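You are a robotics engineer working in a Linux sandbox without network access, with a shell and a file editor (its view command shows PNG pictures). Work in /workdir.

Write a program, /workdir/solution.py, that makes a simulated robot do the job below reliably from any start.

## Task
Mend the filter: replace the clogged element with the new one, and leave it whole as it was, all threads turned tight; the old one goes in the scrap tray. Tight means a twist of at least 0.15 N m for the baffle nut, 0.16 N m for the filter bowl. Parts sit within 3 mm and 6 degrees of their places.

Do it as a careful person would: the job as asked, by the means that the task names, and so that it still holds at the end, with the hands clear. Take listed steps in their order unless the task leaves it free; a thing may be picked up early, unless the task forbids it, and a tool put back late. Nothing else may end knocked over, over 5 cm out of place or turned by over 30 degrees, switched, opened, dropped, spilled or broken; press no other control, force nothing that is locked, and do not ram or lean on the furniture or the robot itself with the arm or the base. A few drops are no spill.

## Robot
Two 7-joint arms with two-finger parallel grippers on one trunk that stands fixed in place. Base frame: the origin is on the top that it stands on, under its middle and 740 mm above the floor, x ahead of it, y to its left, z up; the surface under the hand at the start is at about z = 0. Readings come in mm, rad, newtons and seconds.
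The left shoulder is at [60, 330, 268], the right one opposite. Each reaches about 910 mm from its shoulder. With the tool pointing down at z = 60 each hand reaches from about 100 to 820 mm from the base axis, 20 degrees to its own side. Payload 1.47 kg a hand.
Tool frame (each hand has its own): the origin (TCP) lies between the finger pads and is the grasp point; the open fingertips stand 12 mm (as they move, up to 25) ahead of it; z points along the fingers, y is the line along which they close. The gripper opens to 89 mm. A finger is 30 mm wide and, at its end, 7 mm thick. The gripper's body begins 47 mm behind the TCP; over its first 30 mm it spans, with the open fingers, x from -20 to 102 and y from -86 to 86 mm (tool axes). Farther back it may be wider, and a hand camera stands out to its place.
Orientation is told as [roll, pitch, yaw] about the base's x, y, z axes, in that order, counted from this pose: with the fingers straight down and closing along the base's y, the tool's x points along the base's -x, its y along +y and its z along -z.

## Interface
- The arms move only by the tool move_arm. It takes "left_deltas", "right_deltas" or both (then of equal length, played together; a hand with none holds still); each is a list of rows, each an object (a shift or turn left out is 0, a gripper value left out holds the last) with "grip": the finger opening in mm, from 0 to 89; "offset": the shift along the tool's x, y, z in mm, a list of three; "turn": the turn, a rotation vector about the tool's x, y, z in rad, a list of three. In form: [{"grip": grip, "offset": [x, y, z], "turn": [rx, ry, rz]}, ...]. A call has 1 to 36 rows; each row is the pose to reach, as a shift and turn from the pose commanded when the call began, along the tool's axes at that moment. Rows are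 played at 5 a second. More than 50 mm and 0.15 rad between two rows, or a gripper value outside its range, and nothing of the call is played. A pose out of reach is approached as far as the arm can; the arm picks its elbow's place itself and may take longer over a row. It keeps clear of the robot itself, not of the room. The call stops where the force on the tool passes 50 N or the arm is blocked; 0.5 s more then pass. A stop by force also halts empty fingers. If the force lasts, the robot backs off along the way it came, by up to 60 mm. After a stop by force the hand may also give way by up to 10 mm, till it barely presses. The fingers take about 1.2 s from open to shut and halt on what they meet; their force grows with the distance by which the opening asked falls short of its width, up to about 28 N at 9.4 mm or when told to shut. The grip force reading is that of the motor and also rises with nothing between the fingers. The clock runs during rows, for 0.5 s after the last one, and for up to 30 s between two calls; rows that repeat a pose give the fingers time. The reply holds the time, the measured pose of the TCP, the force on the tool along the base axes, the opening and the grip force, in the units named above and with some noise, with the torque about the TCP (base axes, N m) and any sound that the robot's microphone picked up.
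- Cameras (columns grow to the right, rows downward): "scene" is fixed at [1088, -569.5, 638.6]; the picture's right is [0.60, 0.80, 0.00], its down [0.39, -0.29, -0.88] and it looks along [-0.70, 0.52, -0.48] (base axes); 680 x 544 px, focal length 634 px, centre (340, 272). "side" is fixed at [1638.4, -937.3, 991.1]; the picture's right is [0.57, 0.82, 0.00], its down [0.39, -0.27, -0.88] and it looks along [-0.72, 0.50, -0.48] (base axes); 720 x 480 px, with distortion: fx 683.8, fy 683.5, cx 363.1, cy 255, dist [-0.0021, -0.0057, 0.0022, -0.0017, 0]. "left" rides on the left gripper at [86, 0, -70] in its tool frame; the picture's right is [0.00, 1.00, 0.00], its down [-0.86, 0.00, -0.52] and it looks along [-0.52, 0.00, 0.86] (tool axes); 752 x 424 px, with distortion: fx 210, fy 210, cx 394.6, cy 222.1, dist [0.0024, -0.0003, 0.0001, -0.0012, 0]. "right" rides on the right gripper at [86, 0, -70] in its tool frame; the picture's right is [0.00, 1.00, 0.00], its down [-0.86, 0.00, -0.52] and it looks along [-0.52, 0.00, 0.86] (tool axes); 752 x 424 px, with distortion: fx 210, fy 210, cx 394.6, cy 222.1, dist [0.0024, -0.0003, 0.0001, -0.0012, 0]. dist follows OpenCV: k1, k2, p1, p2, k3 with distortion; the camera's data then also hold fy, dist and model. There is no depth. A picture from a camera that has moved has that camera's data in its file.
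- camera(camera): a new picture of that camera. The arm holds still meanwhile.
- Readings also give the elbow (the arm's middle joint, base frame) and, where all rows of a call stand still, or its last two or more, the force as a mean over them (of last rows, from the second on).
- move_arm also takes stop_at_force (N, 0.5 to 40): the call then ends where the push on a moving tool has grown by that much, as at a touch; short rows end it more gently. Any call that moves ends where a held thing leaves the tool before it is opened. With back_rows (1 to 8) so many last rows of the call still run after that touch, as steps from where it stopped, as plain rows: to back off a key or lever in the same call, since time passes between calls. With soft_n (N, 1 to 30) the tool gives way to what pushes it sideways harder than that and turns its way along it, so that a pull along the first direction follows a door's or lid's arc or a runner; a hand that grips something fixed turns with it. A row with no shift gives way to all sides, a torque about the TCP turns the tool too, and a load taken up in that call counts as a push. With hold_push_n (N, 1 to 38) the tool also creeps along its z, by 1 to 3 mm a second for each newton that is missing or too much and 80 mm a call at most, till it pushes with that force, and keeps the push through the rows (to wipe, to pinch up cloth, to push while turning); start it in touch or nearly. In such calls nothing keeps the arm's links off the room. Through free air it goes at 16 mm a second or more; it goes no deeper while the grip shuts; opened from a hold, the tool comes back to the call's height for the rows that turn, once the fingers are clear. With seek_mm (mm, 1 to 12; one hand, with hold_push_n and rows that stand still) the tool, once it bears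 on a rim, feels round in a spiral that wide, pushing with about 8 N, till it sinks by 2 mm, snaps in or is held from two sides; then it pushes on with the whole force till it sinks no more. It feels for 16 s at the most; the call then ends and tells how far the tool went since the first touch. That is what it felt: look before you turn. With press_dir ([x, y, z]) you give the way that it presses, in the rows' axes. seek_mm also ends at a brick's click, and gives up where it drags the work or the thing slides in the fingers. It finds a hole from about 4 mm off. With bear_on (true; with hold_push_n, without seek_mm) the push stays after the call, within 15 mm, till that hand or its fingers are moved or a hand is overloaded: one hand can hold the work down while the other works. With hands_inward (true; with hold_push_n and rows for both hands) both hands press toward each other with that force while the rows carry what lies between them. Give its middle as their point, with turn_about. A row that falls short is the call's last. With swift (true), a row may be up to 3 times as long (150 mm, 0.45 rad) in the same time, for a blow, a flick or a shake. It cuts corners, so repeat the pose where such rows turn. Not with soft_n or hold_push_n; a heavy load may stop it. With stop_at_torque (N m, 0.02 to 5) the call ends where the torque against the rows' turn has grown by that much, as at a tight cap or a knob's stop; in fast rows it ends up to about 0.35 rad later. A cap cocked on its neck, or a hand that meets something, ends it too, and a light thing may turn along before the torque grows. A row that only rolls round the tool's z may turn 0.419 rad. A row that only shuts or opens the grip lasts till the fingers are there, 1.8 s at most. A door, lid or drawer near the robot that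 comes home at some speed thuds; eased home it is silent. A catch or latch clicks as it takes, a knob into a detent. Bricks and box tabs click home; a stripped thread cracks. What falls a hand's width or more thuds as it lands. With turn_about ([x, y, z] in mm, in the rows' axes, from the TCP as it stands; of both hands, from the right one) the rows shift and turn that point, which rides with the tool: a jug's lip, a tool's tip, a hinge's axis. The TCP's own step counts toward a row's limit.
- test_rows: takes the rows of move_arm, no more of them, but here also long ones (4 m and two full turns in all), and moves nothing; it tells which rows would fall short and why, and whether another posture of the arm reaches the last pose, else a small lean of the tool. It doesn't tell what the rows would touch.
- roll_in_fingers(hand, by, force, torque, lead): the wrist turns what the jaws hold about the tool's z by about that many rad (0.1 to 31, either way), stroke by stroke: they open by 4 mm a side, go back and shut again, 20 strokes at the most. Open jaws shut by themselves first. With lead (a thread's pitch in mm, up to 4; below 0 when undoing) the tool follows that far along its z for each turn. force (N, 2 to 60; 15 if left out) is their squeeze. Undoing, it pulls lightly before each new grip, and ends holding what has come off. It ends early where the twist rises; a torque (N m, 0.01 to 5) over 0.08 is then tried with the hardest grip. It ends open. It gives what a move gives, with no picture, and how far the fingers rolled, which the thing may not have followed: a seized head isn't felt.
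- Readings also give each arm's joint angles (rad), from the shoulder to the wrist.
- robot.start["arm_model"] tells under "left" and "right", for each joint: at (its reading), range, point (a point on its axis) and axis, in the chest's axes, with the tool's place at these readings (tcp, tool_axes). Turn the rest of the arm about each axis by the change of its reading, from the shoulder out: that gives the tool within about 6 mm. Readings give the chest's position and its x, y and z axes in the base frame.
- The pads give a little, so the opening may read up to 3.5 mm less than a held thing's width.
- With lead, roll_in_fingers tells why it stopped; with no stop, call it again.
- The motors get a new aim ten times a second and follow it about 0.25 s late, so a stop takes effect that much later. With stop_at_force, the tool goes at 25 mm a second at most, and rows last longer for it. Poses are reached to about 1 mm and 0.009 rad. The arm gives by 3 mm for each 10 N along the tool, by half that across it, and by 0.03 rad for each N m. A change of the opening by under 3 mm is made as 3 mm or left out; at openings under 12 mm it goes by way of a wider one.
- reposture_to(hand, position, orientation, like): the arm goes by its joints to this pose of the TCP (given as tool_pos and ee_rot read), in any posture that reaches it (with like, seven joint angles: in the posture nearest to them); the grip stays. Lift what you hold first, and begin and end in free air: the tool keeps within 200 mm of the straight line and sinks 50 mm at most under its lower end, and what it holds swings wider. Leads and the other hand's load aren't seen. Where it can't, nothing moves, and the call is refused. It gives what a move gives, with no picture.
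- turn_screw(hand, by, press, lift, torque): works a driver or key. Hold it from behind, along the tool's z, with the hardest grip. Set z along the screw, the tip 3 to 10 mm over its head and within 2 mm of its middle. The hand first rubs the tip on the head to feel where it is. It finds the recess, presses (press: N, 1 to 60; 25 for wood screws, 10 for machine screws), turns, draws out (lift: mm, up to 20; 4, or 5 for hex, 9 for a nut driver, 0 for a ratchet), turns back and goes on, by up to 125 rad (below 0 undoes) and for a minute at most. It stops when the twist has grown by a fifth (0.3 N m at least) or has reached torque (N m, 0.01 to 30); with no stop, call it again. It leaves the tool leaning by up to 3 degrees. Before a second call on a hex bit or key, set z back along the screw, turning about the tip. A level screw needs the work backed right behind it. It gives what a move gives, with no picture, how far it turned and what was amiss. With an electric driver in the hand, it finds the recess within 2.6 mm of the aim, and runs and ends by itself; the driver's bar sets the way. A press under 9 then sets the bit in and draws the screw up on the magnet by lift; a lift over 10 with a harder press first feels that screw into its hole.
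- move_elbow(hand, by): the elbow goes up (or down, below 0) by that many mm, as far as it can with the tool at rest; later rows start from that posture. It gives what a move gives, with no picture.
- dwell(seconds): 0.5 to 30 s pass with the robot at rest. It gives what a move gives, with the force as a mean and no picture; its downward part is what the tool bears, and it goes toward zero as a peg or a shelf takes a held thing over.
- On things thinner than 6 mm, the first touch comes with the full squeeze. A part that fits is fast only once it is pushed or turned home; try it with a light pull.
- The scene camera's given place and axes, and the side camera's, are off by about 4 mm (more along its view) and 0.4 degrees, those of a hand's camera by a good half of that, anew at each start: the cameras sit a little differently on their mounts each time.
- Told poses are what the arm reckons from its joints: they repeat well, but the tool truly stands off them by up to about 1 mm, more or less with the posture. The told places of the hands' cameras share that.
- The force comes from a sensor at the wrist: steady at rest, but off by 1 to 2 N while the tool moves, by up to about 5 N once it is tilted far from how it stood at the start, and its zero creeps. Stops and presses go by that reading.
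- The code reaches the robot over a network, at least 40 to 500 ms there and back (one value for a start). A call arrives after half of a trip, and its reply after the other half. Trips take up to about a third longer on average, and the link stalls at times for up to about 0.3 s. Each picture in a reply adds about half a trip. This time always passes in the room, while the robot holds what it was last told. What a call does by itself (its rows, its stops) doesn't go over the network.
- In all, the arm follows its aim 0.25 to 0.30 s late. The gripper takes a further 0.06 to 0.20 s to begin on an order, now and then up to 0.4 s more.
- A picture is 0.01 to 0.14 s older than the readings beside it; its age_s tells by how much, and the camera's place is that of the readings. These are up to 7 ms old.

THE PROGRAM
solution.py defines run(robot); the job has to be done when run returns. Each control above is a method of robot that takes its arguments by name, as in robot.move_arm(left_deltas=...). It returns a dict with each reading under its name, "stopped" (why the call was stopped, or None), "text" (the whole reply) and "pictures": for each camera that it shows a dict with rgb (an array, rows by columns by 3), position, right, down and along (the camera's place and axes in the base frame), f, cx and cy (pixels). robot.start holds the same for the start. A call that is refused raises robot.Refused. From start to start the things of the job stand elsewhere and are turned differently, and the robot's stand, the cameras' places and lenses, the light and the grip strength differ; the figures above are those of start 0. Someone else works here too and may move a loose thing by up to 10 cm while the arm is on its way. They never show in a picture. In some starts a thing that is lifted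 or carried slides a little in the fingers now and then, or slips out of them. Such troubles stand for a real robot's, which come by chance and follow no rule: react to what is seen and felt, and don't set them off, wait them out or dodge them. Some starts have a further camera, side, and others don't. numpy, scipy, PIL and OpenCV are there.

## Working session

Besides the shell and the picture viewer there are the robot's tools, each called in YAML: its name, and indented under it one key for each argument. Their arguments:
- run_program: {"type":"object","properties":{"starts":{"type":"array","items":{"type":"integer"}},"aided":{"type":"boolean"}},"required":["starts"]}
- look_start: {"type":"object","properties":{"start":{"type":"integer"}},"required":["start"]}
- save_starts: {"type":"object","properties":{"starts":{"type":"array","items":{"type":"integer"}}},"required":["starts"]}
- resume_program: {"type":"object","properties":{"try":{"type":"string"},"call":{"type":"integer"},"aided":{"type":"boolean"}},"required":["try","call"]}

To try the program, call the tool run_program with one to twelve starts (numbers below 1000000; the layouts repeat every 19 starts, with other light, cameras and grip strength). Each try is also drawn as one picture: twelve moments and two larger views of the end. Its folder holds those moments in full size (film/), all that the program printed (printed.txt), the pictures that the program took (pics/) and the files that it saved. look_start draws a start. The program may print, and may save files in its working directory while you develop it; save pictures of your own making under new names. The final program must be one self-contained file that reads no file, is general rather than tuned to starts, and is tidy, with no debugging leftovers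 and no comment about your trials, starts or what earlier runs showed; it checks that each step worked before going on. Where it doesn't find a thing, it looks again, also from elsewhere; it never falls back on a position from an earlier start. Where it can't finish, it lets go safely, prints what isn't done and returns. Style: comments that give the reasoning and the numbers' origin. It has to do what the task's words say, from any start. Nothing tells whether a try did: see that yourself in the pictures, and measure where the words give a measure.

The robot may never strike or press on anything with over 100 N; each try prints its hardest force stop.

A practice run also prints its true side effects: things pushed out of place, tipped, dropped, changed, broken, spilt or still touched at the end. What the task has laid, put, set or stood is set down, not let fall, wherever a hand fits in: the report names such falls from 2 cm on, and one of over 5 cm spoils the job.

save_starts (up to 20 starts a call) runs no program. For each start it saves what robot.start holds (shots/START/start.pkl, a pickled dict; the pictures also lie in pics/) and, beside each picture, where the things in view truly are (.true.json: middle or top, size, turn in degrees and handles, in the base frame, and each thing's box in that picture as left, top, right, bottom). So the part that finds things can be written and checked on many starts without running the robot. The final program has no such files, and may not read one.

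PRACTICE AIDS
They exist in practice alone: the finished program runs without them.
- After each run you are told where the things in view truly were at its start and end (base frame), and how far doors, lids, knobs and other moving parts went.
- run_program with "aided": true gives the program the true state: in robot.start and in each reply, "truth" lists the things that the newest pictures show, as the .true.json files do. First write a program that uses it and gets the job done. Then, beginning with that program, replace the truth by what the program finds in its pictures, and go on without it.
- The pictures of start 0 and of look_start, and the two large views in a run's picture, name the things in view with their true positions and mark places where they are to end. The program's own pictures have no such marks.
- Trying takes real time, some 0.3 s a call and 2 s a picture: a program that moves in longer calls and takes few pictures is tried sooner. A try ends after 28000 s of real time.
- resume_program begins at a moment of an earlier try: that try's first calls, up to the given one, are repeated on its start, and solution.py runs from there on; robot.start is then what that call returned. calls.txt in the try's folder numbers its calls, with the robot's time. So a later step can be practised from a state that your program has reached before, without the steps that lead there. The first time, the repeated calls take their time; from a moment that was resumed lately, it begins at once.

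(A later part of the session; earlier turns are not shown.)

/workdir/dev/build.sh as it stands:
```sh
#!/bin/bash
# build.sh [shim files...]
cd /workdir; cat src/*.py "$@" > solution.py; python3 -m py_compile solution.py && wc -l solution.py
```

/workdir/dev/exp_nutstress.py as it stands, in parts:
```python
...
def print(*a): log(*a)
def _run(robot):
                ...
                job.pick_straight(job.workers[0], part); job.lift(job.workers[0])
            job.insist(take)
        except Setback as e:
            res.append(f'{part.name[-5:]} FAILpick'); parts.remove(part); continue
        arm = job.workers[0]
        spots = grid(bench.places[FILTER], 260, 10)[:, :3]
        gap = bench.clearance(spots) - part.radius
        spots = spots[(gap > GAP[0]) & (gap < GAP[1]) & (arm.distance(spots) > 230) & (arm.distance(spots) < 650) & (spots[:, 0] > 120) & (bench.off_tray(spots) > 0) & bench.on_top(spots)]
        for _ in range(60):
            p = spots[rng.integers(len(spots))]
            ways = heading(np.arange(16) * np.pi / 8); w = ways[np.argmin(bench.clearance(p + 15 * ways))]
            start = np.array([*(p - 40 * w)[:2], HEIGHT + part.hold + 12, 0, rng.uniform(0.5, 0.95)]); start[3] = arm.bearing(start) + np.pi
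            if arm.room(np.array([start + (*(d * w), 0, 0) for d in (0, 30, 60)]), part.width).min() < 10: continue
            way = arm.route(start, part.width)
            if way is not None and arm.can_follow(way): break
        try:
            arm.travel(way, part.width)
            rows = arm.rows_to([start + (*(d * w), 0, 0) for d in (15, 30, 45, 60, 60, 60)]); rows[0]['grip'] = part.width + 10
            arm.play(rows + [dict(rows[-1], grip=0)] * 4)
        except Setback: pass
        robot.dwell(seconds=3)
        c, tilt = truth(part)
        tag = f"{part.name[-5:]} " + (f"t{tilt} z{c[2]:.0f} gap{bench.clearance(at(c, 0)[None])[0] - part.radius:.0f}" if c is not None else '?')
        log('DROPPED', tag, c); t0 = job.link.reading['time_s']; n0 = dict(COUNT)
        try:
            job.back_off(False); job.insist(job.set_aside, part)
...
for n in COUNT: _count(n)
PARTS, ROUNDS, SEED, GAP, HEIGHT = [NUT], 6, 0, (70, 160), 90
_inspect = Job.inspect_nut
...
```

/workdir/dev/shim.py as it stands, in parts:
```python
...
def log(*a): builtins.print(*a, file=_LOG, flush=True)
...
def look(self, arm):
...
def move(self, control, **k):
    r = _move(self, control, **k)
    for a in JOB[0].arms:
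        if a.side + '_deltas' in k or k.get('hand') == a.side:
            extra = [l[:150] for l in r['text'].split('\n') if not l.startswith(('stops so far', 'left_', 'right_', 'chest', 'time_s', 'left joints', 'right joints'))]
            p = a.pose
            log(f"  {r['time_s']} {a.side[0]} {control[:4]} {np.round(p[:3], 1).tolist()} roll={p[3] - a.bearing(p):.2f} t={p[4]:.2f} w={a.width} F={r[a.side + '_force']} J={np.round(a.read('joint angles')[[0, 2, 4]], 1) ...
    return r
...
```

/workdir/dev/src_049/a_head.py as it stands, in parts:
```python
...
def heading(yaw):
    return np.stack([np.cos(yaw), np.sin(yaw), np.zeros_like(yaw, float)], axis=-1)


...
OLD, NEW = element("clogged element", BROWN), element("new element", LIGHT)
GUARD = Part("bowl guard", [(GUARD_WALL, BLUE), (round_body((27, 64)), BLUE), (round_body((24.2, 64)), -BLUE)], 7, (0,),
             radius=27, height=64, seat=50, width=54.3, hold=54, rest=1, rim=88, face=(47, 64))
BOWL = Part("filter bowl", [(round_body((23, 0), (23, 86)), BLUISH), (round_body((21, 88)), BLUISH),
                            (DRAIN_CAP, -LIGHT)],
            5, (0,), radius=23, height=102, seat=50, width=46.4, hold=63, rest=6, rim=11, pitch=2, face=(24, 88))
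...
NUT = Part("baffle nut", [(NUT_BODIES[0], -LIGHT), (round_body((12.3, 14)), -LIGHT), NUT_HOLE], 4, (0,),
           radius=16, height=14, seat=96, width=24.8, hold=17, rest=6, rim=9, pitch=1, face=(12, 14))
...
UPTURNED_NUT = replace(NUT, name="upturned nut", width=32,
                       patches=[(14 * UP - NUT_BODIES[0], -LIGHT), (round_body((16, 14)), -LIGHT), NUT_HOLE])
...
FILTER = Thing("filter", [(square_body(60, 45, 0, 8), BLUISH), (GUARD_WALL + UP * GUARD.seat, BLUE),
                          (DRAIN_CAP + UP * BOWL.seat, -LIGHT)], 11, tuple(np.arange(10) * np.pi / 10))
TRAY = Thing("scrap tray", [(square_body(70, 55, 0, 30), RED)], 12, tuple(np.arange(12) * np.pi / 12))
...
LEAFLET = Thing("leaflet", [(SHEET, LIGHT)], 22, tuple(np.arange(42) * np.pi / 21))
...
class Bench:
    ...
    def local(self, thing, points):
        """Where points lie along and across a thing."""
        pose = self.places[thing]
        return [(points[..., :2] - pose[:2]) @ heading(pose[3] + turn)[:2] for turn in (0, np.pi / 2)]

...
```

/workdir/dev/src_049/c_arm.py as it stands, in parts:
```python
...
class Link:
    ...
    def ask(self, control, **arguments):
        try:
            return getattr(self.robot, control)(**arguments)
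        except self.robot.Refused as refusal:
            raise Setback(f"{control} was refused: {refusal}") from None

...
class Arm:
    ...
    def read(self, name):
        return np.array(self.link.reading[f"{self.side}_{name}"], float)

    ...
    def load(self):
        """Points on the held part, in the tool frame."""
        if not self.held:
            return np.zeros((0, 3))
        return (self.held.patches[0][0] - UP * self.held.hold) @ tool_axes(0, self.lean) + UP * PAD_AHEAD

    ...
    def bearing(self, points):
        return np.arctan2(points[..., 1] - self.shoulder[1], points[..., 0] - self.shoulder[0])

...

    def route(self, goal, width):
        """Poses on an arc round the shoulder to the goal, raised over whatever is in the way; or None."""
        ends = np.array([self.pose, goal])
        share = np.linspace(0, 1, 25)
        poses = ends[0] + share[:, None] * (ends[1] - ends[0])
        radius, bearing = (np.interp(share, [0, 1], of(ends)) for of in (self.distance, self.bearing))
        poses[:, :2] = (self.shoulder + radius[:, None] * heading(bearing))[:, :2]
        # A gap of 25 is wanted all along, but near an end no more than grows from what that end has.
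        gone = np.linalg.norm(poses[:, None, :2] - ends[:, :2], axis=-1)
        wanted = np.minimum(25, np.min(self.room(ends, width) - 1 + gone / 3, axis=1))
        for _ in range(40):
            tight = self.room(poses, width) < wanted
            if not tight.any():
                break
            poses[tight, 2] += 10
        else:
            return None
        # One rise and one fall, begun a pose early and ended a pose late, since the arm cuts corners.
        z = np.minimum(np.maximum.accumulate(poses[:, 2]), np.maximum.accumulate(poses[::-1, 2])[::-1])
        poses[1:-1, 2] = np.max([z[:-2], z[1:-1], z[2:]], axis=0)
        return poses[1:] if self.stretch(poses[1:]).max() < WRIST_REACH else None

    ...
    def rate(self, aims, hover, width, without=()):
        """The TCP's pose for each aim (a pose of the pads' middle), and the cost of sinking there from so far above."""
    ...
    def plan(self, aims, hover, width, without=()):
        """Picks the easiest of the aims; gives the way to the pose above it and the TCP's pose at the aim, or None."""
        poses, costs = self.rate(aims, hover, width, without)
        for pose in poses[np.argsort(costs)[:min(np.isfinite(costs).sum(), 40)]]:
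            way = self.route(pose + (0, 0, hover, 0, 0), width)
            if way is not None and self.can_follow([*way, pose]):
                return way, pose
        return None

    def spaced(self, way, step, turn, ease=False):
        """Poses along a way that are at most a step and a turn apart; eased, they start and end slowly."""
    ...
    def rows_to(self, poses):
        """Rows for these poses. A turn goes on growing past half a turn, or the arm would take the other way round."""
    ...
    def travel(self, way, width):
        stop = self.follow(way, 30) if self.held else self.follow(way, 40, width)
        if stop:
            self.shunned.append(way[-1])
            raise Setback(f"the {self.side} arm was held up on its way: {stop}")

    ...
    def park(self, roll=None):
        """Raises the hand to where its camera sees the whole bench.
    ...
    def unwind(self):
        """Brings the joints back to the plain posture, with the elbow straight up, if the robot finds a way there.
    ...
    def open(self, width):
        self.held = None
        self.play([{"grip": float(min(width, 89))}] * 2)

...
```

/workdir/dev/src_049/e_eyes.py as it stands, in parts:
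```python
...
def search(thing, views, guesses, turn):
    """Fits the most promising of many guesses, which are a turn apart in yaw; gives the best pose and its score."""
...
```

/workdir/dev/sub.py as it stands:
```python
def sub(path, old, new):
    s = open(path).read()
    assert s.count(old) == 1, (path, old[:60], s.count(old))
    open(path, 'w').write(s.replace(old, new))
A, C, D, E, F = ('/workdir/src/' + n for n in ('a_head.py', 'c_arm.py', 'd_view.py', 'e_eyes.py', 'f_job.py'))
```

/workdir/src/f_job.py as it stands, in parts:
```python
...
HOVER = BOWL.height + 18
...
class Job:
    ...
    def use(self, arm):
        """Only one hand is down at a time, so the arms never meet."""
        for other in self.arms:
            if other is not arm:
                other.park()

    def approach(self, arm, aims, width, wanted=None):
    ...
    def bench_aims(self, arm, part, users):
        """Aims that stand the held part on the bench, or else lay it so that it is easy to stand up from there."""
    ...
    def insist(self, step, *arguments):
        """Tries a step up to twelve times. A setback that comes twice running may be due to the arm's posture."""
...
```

```bash
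cd /workdir && python3 - <<'EOF'
import re,glob
for f in sorted(glob.glob('runs/046_start*/log.txt')):
    last='';tw=False;out=[]
    for l in open(f):
        if l.startswith('>>') or l.startswith('DROPPED') or l.startswith('RESULT'): last=l.split()[1] if l.startswith('>>') else l.split()[0]
        m=re.search(r'roll=([-\d.]+) t=([-\d.]+).*J=\[([^\]]*)\]',l)
        if m and ' l ' in l[:14] or m and ' r ' in l[:14]:
            j=list(map(float,m.group(3).split(',')))
            now=abs(j[1])>1.4
            side=l.split()[1]
            key=(side,)
            if not out: st={}; out.append('')
            if now!=st.get(side,False): out.append(f"{'+' if now else '-'}{side}:{last}(r{m.group(1)},t{m.group(2)})")
            st[side]=now
    print(f.split('/')[1],' '.join(out)[:520])
EOF
```

```text
046_start0  +r:back_off(r3.26,t0.67) -r:locate(r3.14,t0.00) +r:locate(r3.14,t0.00) -r:put_down(r3.14,t0.26) +r:put_down(r3.14,t0.27) -r:put_down(r3.14,t0.26) +r:put_down(r3.14,t-0.38) -r:pick(r3.15,t0.26) +r:put_down(r3.14,t0.26) -r:put_down(r3.14,t0.27) +r:put_down(r3.14,t-0.39) -r:locate(r3.14,t0.00) +r:pick(r3.15,t0.00) -r:locate(r3.14,t-0.01) +r:locate(r3.14,t0.00) -r:survey(r2.01,t-0.00) +r:put_down(r3.14,t0.75) -r:put_down(r3.14,t0.75) +r:inspect_nut(r3.15,t-0.00) -r:unwind(r3.14,t0.01)
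046_start1  +l:pick(r4.43,t1.04) -l:put_down(r2.82,t1.05) +l:put_down(r2.81,t1.05)
046_start12  +r:back_off(r3.25,t0.68) -r:put_down(r3.15,t-0.01) +r:put_down(r3.14,t-0.00) -r:put_down(r3.15,t-0.00) +r:pick(r3.14,t0.00) -r:pick(r3.14,t0.01) +r:pick(r3.77,t-0.00) -r:locate(r3.14,t0.00) +r:pick(r3.15,t-0.01) -r:back_off(r3.14,t0.00) +r:inspect_nut(r3.14,t-0.00) -r:inspect_nut(r4.69,t-0.00) +r:pick(r2.21,t0.00) -r:put_down(r3.14,t0.00) +r:put_down(r3.14,t-0.00) -r:put_down(r3.14,t0.00) +r:pick(r3.14,t0.00) -r:pick(r3.15,t-0.00) +r:pick(r3.14,t0.84) -r:locate(r3.15,t0.00) +r:unwind(r3.15,t0.00) -r:unwind(r3.14,t
046_start13  +r:inspect_nut(r3.14,t0.00) -r:put_down(r3.14,t0.00) +r:put_down(r3.14,t0.00) -r:put_down(r3.15,t0.00) +r:put_down(r2.84,t-0.38) -r:put_down(r2.82,t0.87) +r:put_down(r2.84,t-0.38) -r:put_down(r2.82,t0.88) +r:put_down(r2.84,t-0.39) -r:locate(r3.14,t0.00) +r:pick(r3.14,t-0.00) -r:pick(r3.14,t0.00) +r:put_down(r3.14,t0.00) -r:put_down(r3.15,t-0.00) +r:pick(r3.14,t0.01) -r:pick(r3.14,t0.01) +r:pick(r3.14,t0.71) -r:pick(r3.18,t0.71) +r:inspect_nut(r3.15,t-0.00) -r:put_down(r3.14,t0.00) +r:put_down(r3.14,t-0.00) -r:put_
046_start14  +r:back_off(r3.07,t0.59) -r:back_off(r3.07,t0.86) +r:locate(r3.14,t0.00) -r:back_off(r3.14,t0.61) +r:locate(r3.15,t0.00) -r:back_off(r3.18,t0.86) +r:locate(r3.13,t-0.00) -r:back_off(r3.07,t0.79) +r:locate(r3.14,t0.00) -r:unwind(r3.14,t0.00) +r:put_down(r3.15,t0.00)
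046_start15 
046_start16  +l:locate(r3.14,t0.00)
046_start17  +l:inspect_nut(r3.14,t-0.00) -l:back_off(r3.14,t-0.00) +l:unwind(r3.14,t0.00)
046_start18 
046_start3  +r:pick(r2.98,t0.89) -r:locate(r4.70,t0.00) +r:inspect_nut(r3.14,t-0.00) -r:inspect_nut(r4.70,t0.00) +r:pick(r3.14,t-0.01) -r:pick(r3.14,t0.00) +r:pick(r3.14,t-0.01) -r:put_down(r3.14,t0.00) +r:put_down(r3.14,t-0.00) -r:pick(r3.14,t0.00) +r:pick(r3.14,t0.00) -r:locate(r4.70,t0.00) +r:inspect_nut(r3.15,t-0.00) -r:inspect_nut(r4.70,t-0.00) +r:pick(r2.52,t0.00) -r:pick(r2.51,t0.00) +r:pick(r2.52,t0.00) -r:put_down(r3.14,t0.00) +r:put_down(r3.14,t0.00) -r:put_down(r3.14,t-0.39) +r:pick(r3.14,t0.26) -r:pick(r3.14,t0.26
046_start6  +r:put_down(r3.14,t-0.00) -r:put_down(r3.14,t-0.00) +r:locate(r3.15,t0.00) -r:inspect_nut(r3.14,t-0.00) +r:locate(r3.14,t-0.00) -r:unwind(r3.14,t0.00) +r:pick(r3.15,t-0.00) -r:back_off(r3.14,t-0.00) +r:pick(r3.14,t0.00) -r:pick(r3.14,t-0.00) +r:put_down(r3.14,t0.00) -r:back_off(r3.03,t0.81) +r:unwind(r3.14,t0.00) -r:unwind(r3.14,t0.00)
```

```bash
cd /workdir && python3 - <<'EOF'
import sys; sys.path.insert(0,'dev')
from sub import *
sub(F, '''        """Only one hand is down at a time, so the arms never meet."""
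        for other in self.arms:
            if other is not arm:
                other.park()
''', '''        """Readies an arm for a move. Only one hand is down at a time, so the arms never meet."""
        for other in self.arms:
            if other is not arm:
                other.park()
        if arm.twisted:
            arm.unwind()
''')
s=open('dev/exp_nutstress.py').read()
s=s.replace("        for _ in range(60):\n","        way = None\n        for _ in range(60):\n").replace("        try:\n            arm.travel(way","        if way is None: job.insist(job.set_aside, part); continue\n        try:\n            arm.travel(way")
s=s.replace("[NUT], 6, 0,","[NUT], 4, 1,")
open('dev/exp_nutstress.py','w').write(s)
EOF
dev/build.sh dev/shim.py dev/exp_nutstress.py
```

```text
1587 solution.py
```

run_program:
  starts: [0,3,6,12,13,14,16,17]
  aided: true

```text
start 0: the program ran to its end; ended at 940 s after 341 calls; force stops 0; side effects: none; picture: runs/049_start0/film.png
truly, at the start (base frame, mm): new element middle [647.0, -44.0, 17.0], turned 54.0 degrees; baffle nut middle [500.0, -57.0, 103.0], turned 0.0 degrees; filter bowl middle [500.0, -57.0, 101.0], turned 0.0 degrees; bowl guard middle [500.0, -57.0, 82.0], turned 0.0 degrees; clogged element middle [500.0, -57.0, 79.0], turned 0.0 degrees; filter scrap top [199.0, -135.0, 4.0], turned 12.0 degrees; leaflet middle [623.0, 190.0, 133.0], turned -4.0 degrees; scrap tray middle [199.0, -135.0, 15.0], turned 12.0 degrees
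truly, at the end (base frame, mm): new element middle [647.0, -44.0, 17.0], turned 54.0 degrees; baffle nut middle [261.0, 83.0, 7.0], turned -126.0 degrees; filter bowl middle [681.0, -258.0, 51.0], turned -15.0 degrees; bowl guard middle [501.0, -258.0, 32.0], turned -23.0 degrees; clogged element middle [500.0, -57.0, 79.0], turned 0.0 degrees; filter scrap top [199.0, -135.0, 4.0], turned 12.0 degrees
e nut t57 z17 gap-15 ok t0 back_off2 survey1 right_nut1; e nut t0 z7 gap88 ok t0 back_off1 survey1; e nut t7 z9 gap-4 ok t0 back_off1; e nut t0 z7 gap78 ok t0 back_off1

start 3: the program ran to its end; ended at 1109 s after 434 calls; force stops 0; side effects: none; picture: runs/049_start3/film.png
truly, at the start (base frame, mm): new element middle [369.0, -247.0, 17.0], turned -152.0 degrees; baffle nut middle [172.0, -182.0, 103.0], turned -45.0 degrees; filter bowl middle [172.0, -182.0, 101.0], turned -45.0 degrees; bowl guard middle [172.0, -182.0, 82.0], turned -45.0 degrees; clogged element middle [172.0, -182.0, 79.0], turned -45.0 degrees; filter scrap top [108.0, 106.0, 4.0], turned -74.0 degrees; leaflet middle [474.0, 41.0, 133.0], turned -48.0 degrees
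truly, at the end (base frame, mm): new element middle [369.0, -247.0, 17.0], turned -152.0 degrees; baffle nut middle [371.0, -143.0, 7.0], turned -61.0 degrees; filter bowl middle [353.0, -403.0, 51.0], turned -102.0 degrees; bowl guard middle [272.0, -62.0, 32.0], turned -46.0 degrees; clogged element middle [172.0, -182.0, 79.0], turned -45.0 degrees; filter scrap top [108.0, 106.0, 4.0], turned -74.0 degrees
e nut t0 z7 gap-0 ok t0 back_off1; e nut t109 z14 gap57 ok t0 back_off1 right_nut1; e nut t180 z7 gap49 ok t0 back_off1 right_nut1; e nut t180 z7 gap45 ok t0 back_off1 right_nut1

start 6: the program ran to its end; ended at 1230 s after 476 calls; force stops 0; side effects: none; picture: runs/049_start6/film.png
truly, at the start (base frame, mm): new element middle [128.0, -91.0, 17.0], turned 119.0 degrees; baffle nut middle [193.0, -150.0, 103.0], turned -90.0 degrees; filter bowl middle [193.0, -150.0, 101.0], turned -90.0 degrees; bowl guard middle [193.0, -150.0, 82.0], turned -90.0 degrees; clogged element middle [193.0, -150.0, 79.0], turned -90.0 degrees; filter scrap top [192.0, 142.0, 4.0], turned -113.0 degrees; leaflet middle [590.0, -84.0, 133.0], turned -80.0 degrees
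truly, at the end (base frame, mm): new element middle [128.0, -91.0, 17.0], turned 119.0 degrees; baffle nut middle [353.0, -10.0, 7.0], turned -47.0 degrees; filter bowl middle [375.0, -309.0, 51.0], turned -127.0 degrees; bowl guard middle [354.0, -150.0, 32.0], turned -112.0 degrees; clogged element middle [193.0, -150.0, 79.0], turned -90.0 degrees; filter scrap top [192.0, 142.0, 4.0], turned -113.0 degrees
e nut t180 z7 gap79 ok t0 back_off1 right_nut1; e nut t109 z14 gap98 ok t0 back_off3 right_nut2; e nut t0 z7 gap66 ok t0 back_off1; e nut t109 z14 gap23 ok t0 back_off1 survey1 right_nut1

start 12: the program ran to its end; ended at 890 s after 659 calls; force stops 0; side effects: none; picture: runs/049_start12/film.png
truly, at the start (base frame, mm): new element middle [623.0, -99.0, 17.0], turned -146.0 degrees; baffle nut middle [500.0, -57.0, 103.0], turned 0.0 degrees; filter bowl middle [500.0, -57.0, 101.0], turned 0.0 degrees; bowl guard middle [500.0, -57.0, 82.0], turned 0.0 degrees; clogged element middle [500.0, -57.0, 79.0], turned 0.0 degrees; filter scrap top [206.0, -23.0, 4.0], turned -13.0 degrees; leaflet middle [582.0, 218.0, 133.0], turned 8.0 degrees; scrap tray middle [206.0, -23.0, 15.0], turned -13.0 degrees
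truly, at the end (base frame, mm): new element middle [623.0, -99.0, 17.0], turned -146.0 degrees; baffle nut middle [360.0, -38.0, 7.0], turned -82.0 degrees; filter bowl middle [680.0, -257.0, 51.0], turned -12.0 degrees; bowl guard middle [499.0, -257.0, 32.0], turned -23.0 degrees; clogged element middle [500.0, -57.0, 79.0], turned 0.0 degrees; filter scrap top [206.0, -23.0, 4.0], turned -13.0 degrees
e nut t180 z7 gap88 FAIL  upturned nut down back_off13 survey1 right_nut1

start 13: the program ran to its end; ended at 1401 s after 561 calls; force stops 0; side effects: none; picture: runs/049_start13/film.png
truly, at the start (base frame, mm): new element middle [457.0, -343.0, 17.0], turned 13.0 degrees; baffle nut middle [207.0, -217.0, 103.0], turned -45.0 degrees; filter bowl middle [207.0, -217.0, 101.0], turned -45.0 degrees; bowl guard middle [207.0, -217.0, 82.0], turned -45.0 degrees; clogged element middle [207.0, -217.0, 79.0], turned -45.0 degrees; filter scrap top [104.0, 102.0, 4.0], turned -67.0 degrees; leaflet middle [511.0, -69.0, 133.0], turned -32.0 degrees
truly, at the end (base frame, mm): new element middle [457.0, -343.0, 17.0], turned 13.0 degrees; baffle nut middle [308.0, 22.0, 9.0], turned -173.0 degrees; filter bowl middle [368.0, -276.0, 51.0], turned -59.0 degrees; bowl guard middle [327.0, -476.0, 32.0], turned -112.0 degrees; clogged element middle [207.0, -217.0, 79.0], turned -45.0 degrees; filter scrap top [104.0, 102.0, 4.0], turned -67.0 degrees
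e nut t109 z14 gap76 ok t0 back_off11 right_nut11; e nut t0 z7 gap112 ok t0 back_off2; e nut t172 z9 gap-8 FAIL ut is out of reach make_room11 back_off13 survey11 right_nut1

start 14: the program ran to its end; ended at 2395 s after 1080 calls; force stops 0; side effects: none; picture: runs/049_start14/film.png
truly, at the start (base frame, mm): new element middle [425.0, -104.0, 17.0], turned 89.0 degrees; baffle nut middle [313.0, -182.0, 103.0], turned -45.0 degrees; filter bowl middle [313.0, -182.0, 101.0], turned -45.0 degrees; bowl guard middle [313.0, -182.0, 82.0], turned -45.0 degrees; clogged element middle [313.0, -182.0, 79.0], turned -45.0 degrees; filter scrap top [203.0, -32.0, 4.0], turned -60.0 degrees; leaflet middle [633.0, -49.0, 133.0], turned -43.0 degrees; scrap tray middle [203.0, -32.0, 15.0], turned -60.0 degrees
truly, at the end (base frame, mm): new element middle [425.0, -104.0, 17.0], turned 89.0 degrees; baffle nut middle [492.0, -183.0, 7.0], turned -154.0 degrees; filter bowl middle [354.0, -442.0, 51.0], turned -80.0 degrees; bowl guard middle [473.0, -322.0, 32.0], turned -74.0 degrees; clogged element middle [313.0, -182.0, 79.0], turned -45.0 degrees; filter scrap top [203.0, -32.0, 4.0], turned -60.0 degrees
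e nut t180 z7 gap29 ok t0 back_off3 survey1 right_nut1; e nut t180 z7 gap81 ok t0 back_off3 survey1 right_nut2; e nut t109 z14 gap252 ok t0 back_off10 survey1 right_nut3; e nut t0 z7 gap93 ok t0 back_off1

start 16: the program ran to its end; ended at 996 s after 327 calls; force stops 0; side effects: none; picture: runs/049_start16/film.png
truly, at the start (base frame, mm): new element middle [657.0, 134.0, 17.0], turned -49.0 degrees; baffle nut middle [600.0, 57.0, 103.0], turned 180.0 degrees; filter bowl middle [600.0, 57.0, 101.0], turned 180.0 degrees; bowl guard middle [600.0, 57.0, 82.0], turned 180.0 degrees; clogged element middle [600.0, 57.0, 79.0], turned 180.0 degrees; filter scrap top [888.0, 127.0, 4.0], turned 147.0 degrees
truly, at the end (base frame, mm): new element middle [657.0, 134.0, 17.0], turned -49.0 degrees; baffle nut middle [719.0, 297.0, 7.0], turned -147.0 degrees; filter bowl middle [380.0, 57.0, 51.0], turned 179.0 degrees; bowl guard middle [540.0, 257.0, 32.0], turned -162.0 degrees; clogged element middle [600.0, 57.0, 79.0], turned -180.0 degrees; filter scrap top [888.0, 127.0, 4.0], turned 147.0 degrees
e nut t0 z7 gap6 ok t0 back_off1; e nut t0 z7 gap116 ok t0 back_off1 survey1; e nut t0 z7 gap95 ok t0 back_off1; e nut t0 z7 gap19 ok t0 back_off1

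start 17: the program ran to its end; ended at 1324 s after 481 calls; force stops 0; side effects: none; picture: runs/049_start17/film.png
truly, at the start (base frame, mm): new element middle [215.0, -222.0, 17.0], turned 127.0 degrees; baffle nut middle [193.0, 50.0, 103.0], turned -90.0 degrees; filter bowl middle [193.0, 50.0, 101.0], turned -90.0 degrees; bowl guard middle [193.0, 50.0, 82.0], turned -90.0 degrees; clogged element middle [193.0, 50.0, 79.0], turned -90.0 degrees; filter scrap top [217.0, 221.0, 4.0], turned -113.0 degrees; leaflet middle [508.0, -39.0, 133.0], turned -89.0 degrees; scrap tray middle [217.0, 221.0, 15.0], turned -113.0 degrees
truly, at the end (base frame, mm): new element middle [215.0, -222.0, 17.0], turned 127.0 degrees; baffle nut middle [313.0, -70.0, 7.0], turned -41.0 degrees; filter bowl middle [314.0, 50.0, 51.0], turned -62.0 degrees; bowl guard middle [193.0, -110.0, 32.0], turned -99.0 degrees; clogged element middle [193.0, 50.0, 79.0], turned -90.0 degrees; filter scrap top [217.0, 221.0, 4.0], turned -113.0 degrees
e nut t180 z7 gap89 ok t0 back_off1 right_nut1; e nut t0 z7 gap78 ok t0 back_off1 survey2; e nut t0 z7 gap181 ok t0 back_off1; e nut t0 z7 gap96 ok t0 make_room1 back_off6 survey1 right_nut2
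```

```bash
cd /workdir && awk '/DROPPED/{n++} n==1' runs/049_start12/log.txt | grep -v -e '   shot' -e '   fit' -e '   search' | cut -c1-170 | head -70
```

```text
DROPPED e nut t180 z7 gap88 [249. 316.   7.]
>> back_off False
  572.4 r move [290.2, 183.8, 119.2] roll=3.24 t=0.72 w=14.0 F=[-0.4, 0.3, -0.9] J=[1.4, -0.5, -1.0] 
  575.7 r move [288.7, 183.9, 249.4] roll=3.24 t=0.72 w=14.0 F=[-0.4, 0.3, -1.1] J=[1.7, -0.8, -2.4] 
>> set_aside baffle nut
>> locate baffle nut
-- go_to [291.24, 191.42, 240.4] 260 3.14 -> False cpu 0.0
-- go_to [291.24, 191.42, 240.4] 260 1.6 -> False cpu 0.0
-- go_to [291.24, 191.42, 240.4] 260 4.7 -> False cpu 0.0
-- go_to [541.24, 191.42, 240.4] 260 3.14 -> False cpu 0.0
-- go_to [416.24, 407.93, 240.4] 260 3.14 -> False cpu 0.0
-- go_to [166.24, 407.93, 240.4] 260 3.14 -> False cpu 0.0
  580.4 r move [167.3, -24.9, 260.5] roll=3.15 t=-0.00 w=88.9 F=[0.4, 0.4, -0.3] J=[2.6, -1.8, -2.6] 
-- go_to [166.24, -25.08, 240.4] 260 3.14 -> True cpu 0.0
  587.1 r move [415.7, -25.7, 259.1] roll=3.14 t=-0.00 w=88.9 F=[0.0, -0.2, -0.2] J=[1.4, -1.4, -2.3] 
-- go_to [416.24, -25.08, 240.4] 260 3.14 -> True cpu 0.0
>> survey _
-- go_to [396.54, -233.87, 540.0] 540.0 3.14 -> False cpu 0.0
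>> unwind
  593.1 r move [511.3, -201.5, 258.4] roll=3.14 t=-0.00 w=88.9 F=[-0.4, 0.1, -0.2] J=[0.9, -1.4, -2.3] 
-- go_to [511.93, -200.92, 380.0] 259.1 3.14 -> True cpu 0.0
-- go_to [511.93, -200.92, 380.0] 380.0 3.14 -> False cpu 0.0
  598.4 r repo [511.8, -201.3, 380.1] roll=3.14 t=0.00 w=88.9 F=[0.1, -0.3, -0.3] J=[0.5, -0.2, -0.0] 
  601.6 r move [397.0, -234.1, 539.9] roll=3.14 t=-0.00 w=88.9 F=[0.2, 0.1, -0.3] J=[0.5, -0.1, -0.0] 
-- go_to [396.54, -233.87, 540.0] 540.0 3.14 -> True cpu 0.0
>> inspect_nut
-- go_to [234.56, 261.99, 0.0] 150 3.14 -> False cpu 0.0
-- go_to [234.56, 261.99, 0.0] 150 1.6 -> False cpu 0.0
-- go_to [234.56, 261.99, 0.0] 150 4.7 -> False cpu 0.0
INSPECT [('baffle nut', '[251.53, 319.54, 0.0, 0.0, 0.0]')] ([249.0, 316.0, 7.0], 180, -52.0)
>> pick right baffle nut _
-- plan _ 120 48.8 -> [249.54, 312.78, 32.95, 4.43, 0.63] cpu 0.5
  624.5 r move [249.8, 312.7, 152.7] roll=3.14 t=0.63 w=48.8 F=[-0.5, 0.1, -0.8] J=[1.1, 0.2, -0.3] 
-- review right baffle nut -> False cpu 0.7
  627.9 r move [246.1, 310.0, 74.9] roll=3.14 t=0.63 w=48.8 F=[-0.3, 0.4, -0.9] J=[1.2, 0.0, -0.4] 
  630.7 r move [246.2, 309.9, 60.2] roll=3.13 t=0.63 w=48.8 F=[-0.3, 0.3, -0.8] J=[1.3, -0.0, -0.4] 
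  633.3 r move [246.9, 309.9, 32.8] roll=3.14 t=0.63 w=48.8 F=[-0.3, 0.2, -1.0] J=[1.3, -0.0, -0.4] 
  635.3 r move [247.0, 309.7, 32.6] roll=3.14 t=0.63 w=32.8 F=[-0.5, 0.4, -0.9] J=[1.3, -0.0, -0.4] 
Setback: the nut lies another way up than it seemed to.
>> back_off
  637.1 r move [247.0, 309.7, 32.6] roll=3.14 t=0.63 w=46.8 F=[-0.2, 0.3, -0.9] J=[1.3, -0.0, -0.4] 
  641.8 r move [247.0, 309.3, 249.9] roll=3.14 t=0.63 w=46.8 F=[-0.4, 0.6, -0.8] J=[1.0, 0.3, -0.2] 
>> set_aside baffle nut
>> right_nut upturned nut
>> set_aside upturned nut
>> locate upturned nut
>> pick right upturned nut _
-- plan _ 120 56 -> [248.16, 316.86, 29.0, 4.43, 0.0] cpu 0.0
  645.0 r move [248.2, 317.5, 148.6] roll=3.14 t=-0.00 w=55.8 F=[0.2, 0.1, -0.5] J=[1.1, 0.3, -0.2] 
-- review right upturned nut -> False cpu 0.1
  647.9 r move [249.9, 314.9, 71.3] roll=3.14 t=-0.00 w=55.8 F=[0.0, 0.3, -0.5] J=[1.1, 0.3, -0.2] 
  650.2 r move [248.8, 316.3, 56.5] roll=3.14 t=-0.00 w=55.8 F=[0.1, 0.1, -0.4] J=[1.1, 0.3, -0.2] 
  652.9 r move [249.6, 316.2, 28.7] roll=3.14 t=-0.00 w=55.8 F=[0.1, 0.1, -0.3] J=[1.1, 0.3, -0.2] 
  654.8 r move [249.6, 316.3, 29.1] roll=3.14 t=0.00 w=32.8 F=[0.3, 0.0, 0.0] J=[1.1, 0.3, -0.2] 
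  657.9 r move [248.7, 316.2, 149.4] roll=3.14 t=0.00 w=32.8 F=[0.1, 0.2, -0.5] J=[1.1, 0.3, -0.2] 
>> put_down right _
-- plan _ 120 44 -> None cpu 1.6
Setback: there is no way to set the upturned nut down.
>> back_off
  676.9 r move [248.4, 315.8, 249.7] roll=3.14 t=-0.00 w=32.8 F=[0.3, 0.3, -0.6] J=[1.2, 0.3, -0.2] 
>> set_aside baffle nut
>> set_aside upturned nut
>> locate upturned nut
>> put_down right _
-- plan _ 120 44 -> None cpu 1.0
Setback: there is no way to set the upturned nut down.
>> back_off
>> unwind
-- go_to [511.93, -200.92, 380.0] 249.7 3.14 -> False cpu 0.0
-- go_to [511.93, -200.92, 380.0] 380.0 3.14 -> False cpu 0.0
```

```bash
cd /workdir && awk '/DROPPED/{n++} n==1' runs/049_start13/log.txt | grep -e Setback -e INSPECT -e DROPPED -e '>> right' | cut -c1-190 | head -40
```

```text
DROPPED e nut t109 z14 gap76 [ 470. -446.   14.]
INSPECT [('tipped nut', '[464.59, -446.82, 0.0, 0.27, 0.0]')] ([470.0, -446.0, 14.0], 109, -33.0)
>> right_nut tipped nut
Setback: the nut didn't turn over.
INSPECT [('tipped nut', '[183.35, -13.79, 0.0, 1.96, 0.0]')] ([181.0, -10.0, 14.0], 109, 70.0)
>> right_nut tipped nut
Setback: the tipped nut has moved.
>> right_nut tipped nut
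Setback: the tipped nut has moved.
>> right_nut tipped nut
Setback: the tipped nut has moved.
>> right_nut tipped nut
Setback: the tipped nut has moved.
>> right_nut tipped nut
Setback: the fingers missed the tipped nut.
INSPECT [('tipped nut', '[185.51, -15.61, 0.0, 1.38, 0.0]')] ([186.0, -11.0, 14.0], 109, 36.0)
>> right_nut tipped nut
Setback: the tipped nut has moved.
>> right_nut tipped nut
Setback: the fingers missed the tipped nut.
INSPECT [('tipped nut', '[191.95, -16.78, 0.0, 0.82, 0.0]')] ([196.0, -14.0, 14.0], 109, 2.0)
>> right_nut tipped nut
Setback: the tipped nut has moved.
>> right_nut tipped nut
Setback: the tipped nut has moved.
>> right_nut tipped nut
INSPECT [('baffle nut', '[185.38, -14.67, 0.0, 0.0, 0.0]')] ([186.0, -15.0, 7.0], 0, 136.0)
```

```bash
cd /workdir && grep -n -e '^ *[0-9]*.*65[0-9]\.' runs/049_start12/calls.txt | head; cat dev/exp_unw.py | head -40
```

```text
171:171 650.2 s move_arm
172:172 652.9 s move_arm
173:173 654.8 s move_arm
174:174 657.9 s move_arm
175:175 658.5 s test_rows
176:176 659.0 s test_rows
177:177 659.5 s test_rows
178:178 659.9 s test_rows


def _run(robot):
    job = Job(robot); arm = job.arms[SIDE]; arm.home = HOME
    J = lambda: np.round(arm.read('joint angles'), 1).tolist()
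    print('start', J(), arm.pos)
    def repo(r, z, tilt, turn=0, like=None):
        place = at(arm.shoulder + r * heading(arm.home), z)
        rot = Rotation.from_matrix(tool_axes(arm.home + np.pi + turn, tilt) @ tool_axes(0).T).as_euler('xyz')
        like = like or [float(-arm.home * np.sign(arm.shoulder[1])), 0, 0, 1.4, 0, 1.5 - tilt, 0]
        try:
            job.link.move("reposture_to", hand=arm.side, position=place.tolist(), orientation=rot.tolist(), like=like)
            print('ok', r, z, tilt, turn, J()); return True
        except Setback as e: N.append((r, z, tilt, str(e)[-30:-15]))
    N = []
    for r, z, tilt in CANDS:
        if repo(r, z, tilt): break
    print(len(N), set(n[3] for n in N))
    repo(470, 380, 0)
SIDE, HOME = 0, -0.43
CANDS = [(470, 380, 0), (470, 300, 0), (400, 250, 0), (560, 400, 0.4), (560, 300, 0.4), (650, 420, 0.8), (650, 320, 0.8), (700, 450, 1.2), (700, 300, 1.2)]
```

```bash
cd /workdir && cat > dev/exp_far.py <<'EOF'


def _run(robot):
    job = Job(robot); arm = job.arms[1]
    print('start', np.round(arm.read('joint angles'), 1).tolist(), arm.pos, job.arms[0].pos, job.arms[0].read('elbow'))
    p = arm.pose
    def test(name, way):
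        poses = arm.spaced(way, 50, 0.4)
        t = job.link.ask("test_rows", right_deltas=arm.rows_to(poses))["text"]
        print(name, t[:330].replace('\n', ' | '))
    b = arm.bearing(p)
    test('up', [p + (0, 0, 100, 0, 0)])
    test('in', [p + (*(-150 * heading(b)), 0, 0)])
    g = np.array([420, 60, 150, 0, 0.]); g[3] = arm.bearing(g) + np.pi
    test('arc', arm.route(g, 44))
    test('line', [g])
EOF
dev/build.sh dev/shim.py dev/exp_far.py
```

```text
1533 solution.py
```

resume_program:
  try: "runs/049_start12"
  call: 174

```text
start 12: the program ran to its end; ended at 660 s after 4 calls; force stops 0; side effects: filter baffle is still touched; picture: runs/050_start12/film.png
truly, at the start (base frame, mm): new element middle [623.0, -99.0, 17.0], turned -146.0 degrees; baffle nut middle [500.0, -57.0, 103.0], turned 0.0 degrees; filter bowl middle [500.0, -57.0, 101.0], turned 0.0 degrees; bowl guard middle [500.0, -57.0, 82.0], turned 0.0 degrees; clogged element middle [500.0, -57.0, 79.0], turned 0.0 degrees; filter scrap top [206.0, -23.0, 4.0], turned -13.0 degrees; leaflet middle [582.0, 218.0, 133.0], turned 8.0 degrees; scrap tray middle [206.0, -23.0, 15.0], turned -13.0 degrees
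truly, at the end (base frame, mm): new element middle [623.0, -99.0, 17.0], turned -146.0 degrees; baffle nut middle [250.0, 315.0, 127.0], turned -53.0 degrees; filter bowl middle [680.0, -257.0, 51.0], turned -12.0 degrees; bowl guard middle [499.0, -257.0, 32.0], turned -23.0 degrees; clogged element middle [500.0, -57.0, 79.0], turned 0.0 degrees; filter scrap top [206.0, -23.0, 4.0], turned -13.0 degrees; leaflet middle [582.0, 218.0, 133.0], turned 8.0 degrees; scrap tray middle [206.0, -23.0, 15.0], turned -13.0 degrees
start [1.2, 0.8, 0.1, 1.1, -0.1, 1.2, 0.0] [249.1 315.9 149.4] [356.1 142.3 539.3] [ 53. 313. 565.]
up every row is in reach
in every row is in reach
arc every row is in reach
line every row is in reach
```

```bash
cd /workdir && cat > dev/exp_far.py <<'EOF'


def _run(robot):
    job = Job(robot); arm = job.arms[1]; b = job.bench
    S = pickle.load(open('/workdir/runs/049_start12/shots.pkl', 'rb'))
    names = {t.name: t for t in (OLD, NEW, GUARD, BOWL, FILTER, TRAY, LEAFLET)}
    last = [s for s in S if s['tag'] == 'find_near' or True]
    for s in S:
        if 'upturned nut' in s['places']: places = s['places']; break
    b.places = {names[n]: p for n, p in places.items() if n in names}; b.stack = [OLD]; b.back = np.sign(b.local(FILTER, b.places[LEAFLET])[1])
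    job.workers = [arm]; arm.held = UPTURNED_NUT; arm.lean = 0
    job.overviews = [job.look(job.arms[0])]
    aims = job.bench_aims(arm, UPTURNED_NUT, {arm})
    print(np.unique(np.round(np.array(aims)[:, :2]), axis=0).tolist())
    poses, costs = arm.rate(aims, HOVER, 44)
    for pose in poses[np.argsort(costs)[:3]]:
        way = arm.route(pose + (0, 0, HOVER, 0, 0), 44)
        print(np.round(pose, 1), way is not None and np.round(way[::4, :3]).tolist())
        if way is not None:
            ps = arm.spaced([*way, pose], 50, 0.4)
            print(job.link.ask("test_rows", right_deltas=arm.rows_to(ps))["text"][:300])
EOF
dev/build.sh dev/shim.py dev/exp_far.py
```

```text
1538 solution.py
```

resume_program:
  try: "runs/049_start12"
  call: 174

```text
start 12: the program ran to its end; ended at 661 s after 4 calls; force stops 0; side effects: filter baffle is still touched; picture: runs/051_start12/film.png
truly, at the start (base frame, mm): new element middle [623.0, -99.0, 17.0], turned -146.0 degrees; baffle nut middle [500.0, -57.0, 103.0], turned 0.0 degrees; filter bowl middle [500.0, -57.0, 101.0], turned 0.0 degrees; bowl guard middle [500.0, -57.0, 82.0], turned 0.0 degrees; clogged element middle [500.0, -57.0, 79.0], turned 0.0 degrees; filter scrap top [206.0, -23.0, 4.0], turned -13.0 degrees; leaflet middle [582.0, 218.0, 133.0], turned 8.0 degrees; scrap tray middle [206.0, -23.0, 15.0], turned -13.0 degrees
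truly, at the end (base frame, mm): new element middle [623.0, -99.0, 17.0], turned -146.0 degrees; baffle nut middle [250.0, 315.0, 127.0], turned -53.0 degrees; filter bowl middle [680.0, -257.0, 51.0], turned -12.0 degrees; bowl guard middle [499.0, -257.0, 32.0], turned -23.0 degrees; clogged element middle [500.0, -57.0, 79.0], turned 0.0 degrees; filter scrap top [206.0, -23.0, 4.0], turned -13.0 degrees; leaflet middle [582.0, 218.0, 133.0], turned 8.0 degrees; scrap tray middle [206.0, -23.0, 15.0], turned -13.0 degrees
[[360.0, -36.0], [360.0, -16.0], [360.0, 4.0], [380.0, -196.0], [400.0, -216.0], [400.0, -176.0]]
[359.6 -36.3  29.    3.9   0. ] [[260.0, 302.0, 249.0], [296.0, 243.0, 299.0], [325.0, 184.0, 279.0], [345.0, 124.0, 249.0], [357.0, 64.0, 149.0], [361.0, 6.0, 149.0]]
right hand would fall short: row 5, 6, 7, 8, 9, 10, 11, 12, 13, 14 (row 5: the arm would meet the other arm; short by 34.0 mm and 0.035 rad; another posture of the arm reaches the last pose)
[359.6 -16.3  29.    3.9   0. ] [[259.0, 303.0, 149.0], [294.0, 248.0, 269.0], [321.0, 192.0, 289.0], [341.0, 135.0, 249.0], [354.0, 79.0, 169.0], [360.0, 24.0, 149.0]]
right hand would fall short: row 5, 6, 7, 8, 9, 10, 11, 12, 13, 14 (row 5: the arm would meet the other arm; short by 26.0 mm and 0.035 rad; another posture of the arm reaches the last pose)
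[ 399.6 -176.3   29.     3.6    0. ] [[268.0, 297.0, 249.0], [333.0, 216.0, 319.0], [380.0, 130.0, 249.0], [408.0, 43.0, 149.0], [419.0, -42.0, 149.0], [413.0, -122.0, 149.0]]
right hand would fall short: row 4, 5, 6, 7, 8, 9, 10, 11, 12, 13, 14, 15, 16, 17, 18 (row 4: the arm would meet the other arm; short by 35.0 mm and 0.035 rad; another posture of the arm reaches the last pose)
```

```bash
cd /workdir && python3 - <<'EOF'
import sys; sys.path.insert(0,'dev')
from sub import *
sub(C, '''    def route(self, goal, width):
        """Poses on an arc round the shoulder to the goal, raised over whatever is in the way; or None."""''',
'''    def route(self, goal, width, inward=0):
        """Poses on an arc round the shoulder to the goal, bowed inward and raised over what is in the way; or None."""''')
sub(C, '''        poses[:, :2] = (self.shoulder + radius[:, None] * heading(bearing))[:, :2]
''', '''        radius -= inward * np.sin(np.pi * share)
        poses[:, :2] = (self.shoulder + radius[:, None] * heading(bearing))[:, :2]
''')
sub(C, '''        for pose in poses[np.argsort(costs)[:min(np.isfinite(costs).sum(), 40)]]:
            way = self.route(pose + (0, 0, hover, 0, 0), width)
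''', '''        # A way that rises over something far out may meet the other arm, where one nearer the shoulder doesn't.
        for inward, pose in product((0, 150), poses[np.argsort(costs)[:min(np.isfinite(costs).sum(), 30)]]):
            way = self.route(pose + (0, 0, hover, 0, 0), width, inward)
''')
s=open('dev/exp_far.py').read()
s=s[:s.index("    poses, costs =")]+"    r = arm.plan(aims, HOVER, 44)\n    print(r and np.round(r[0][::4, :3]).tolist())\n"
open('dev/exp_far.py','w').write(s)
EOF
awk 'length > 120 {print FILENAME": "FNR": "length}' src/*.py; dev/build.sh dev/shim.py dev/exp_far.py
```

```text
1535 solution.py
```

resume_program:
  try: "runs/049_start12"
  call: 174

```text
start 12: the program ran to its end; ended at 672 s after 30 calls; force stops 0; side effects: filter baffle is still touched; picture: runs/052_start12/film.png
truly, at the start (base frame, mm): new element middle [623.0, -99.0, 17.0], turned -146.0 degrees; baffle nut middle [500.0, -57.0, 103.0], turned 0.0 degrees; filter bowl middle [500.0, -57.0, 101.0], turned 0.0 degrees; bowl guard middle [500.0, -57.0, 82.0], turned 0.0 degrees; clogged element middle [500.0, -57.0, 79.0], turned 0.0 degrees; filter scrap top [206.0, -23.0, 4.0], turned -13.0 degrees; leaflet middle [582.0, 218.0, 133.0], turned 8.0 degrees; scrap tray middle [206.0, -23.0, 15.0], turned -13.0 degrees
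truly, at the end (base frame, mm): new element middle [623.0, -99.0, 17.0], turned -146.0 degrees; baffle nut middle [250.0, 315.0, 127.0], turned -53.0 degrees; filter bowl middle [680.0, -257.0, 51.0], turned -12.0 degrees; bowl guard middle [499.0, -257.0, 32.0], turned -23.0 degrees; clogged element middle [500.0, -57.0, 79.0], turned 0.0 degrees; filter scrap top [206.0, -23.0, 4.0], turned -13.0 degrees; leaflet middle [582.0, 218.0, 133.0], turned 8.0 degrees; scrap tray middle [206.0, -23.0, 15.0], turned -13.0 degrees
[[360.0, -36.0], [360.0, -16.0], [360.0, 4.0], [380.0, -196.0], [400.0, -216.0], [400.0, -176.0]]
[[254.0, 283.0, 149.0], [262.0, 159.0, 149.0], [261.0, 60.0, 149.0], [266.0, -2.0, 149.0], [286.0, -31.0, 149.0], [323.0, -37.0, 149.0]]
```

```bash
cd /workdir && dev/build.sh dev/shim.py dev/drops.py
```

```text
1546 solution.py
```

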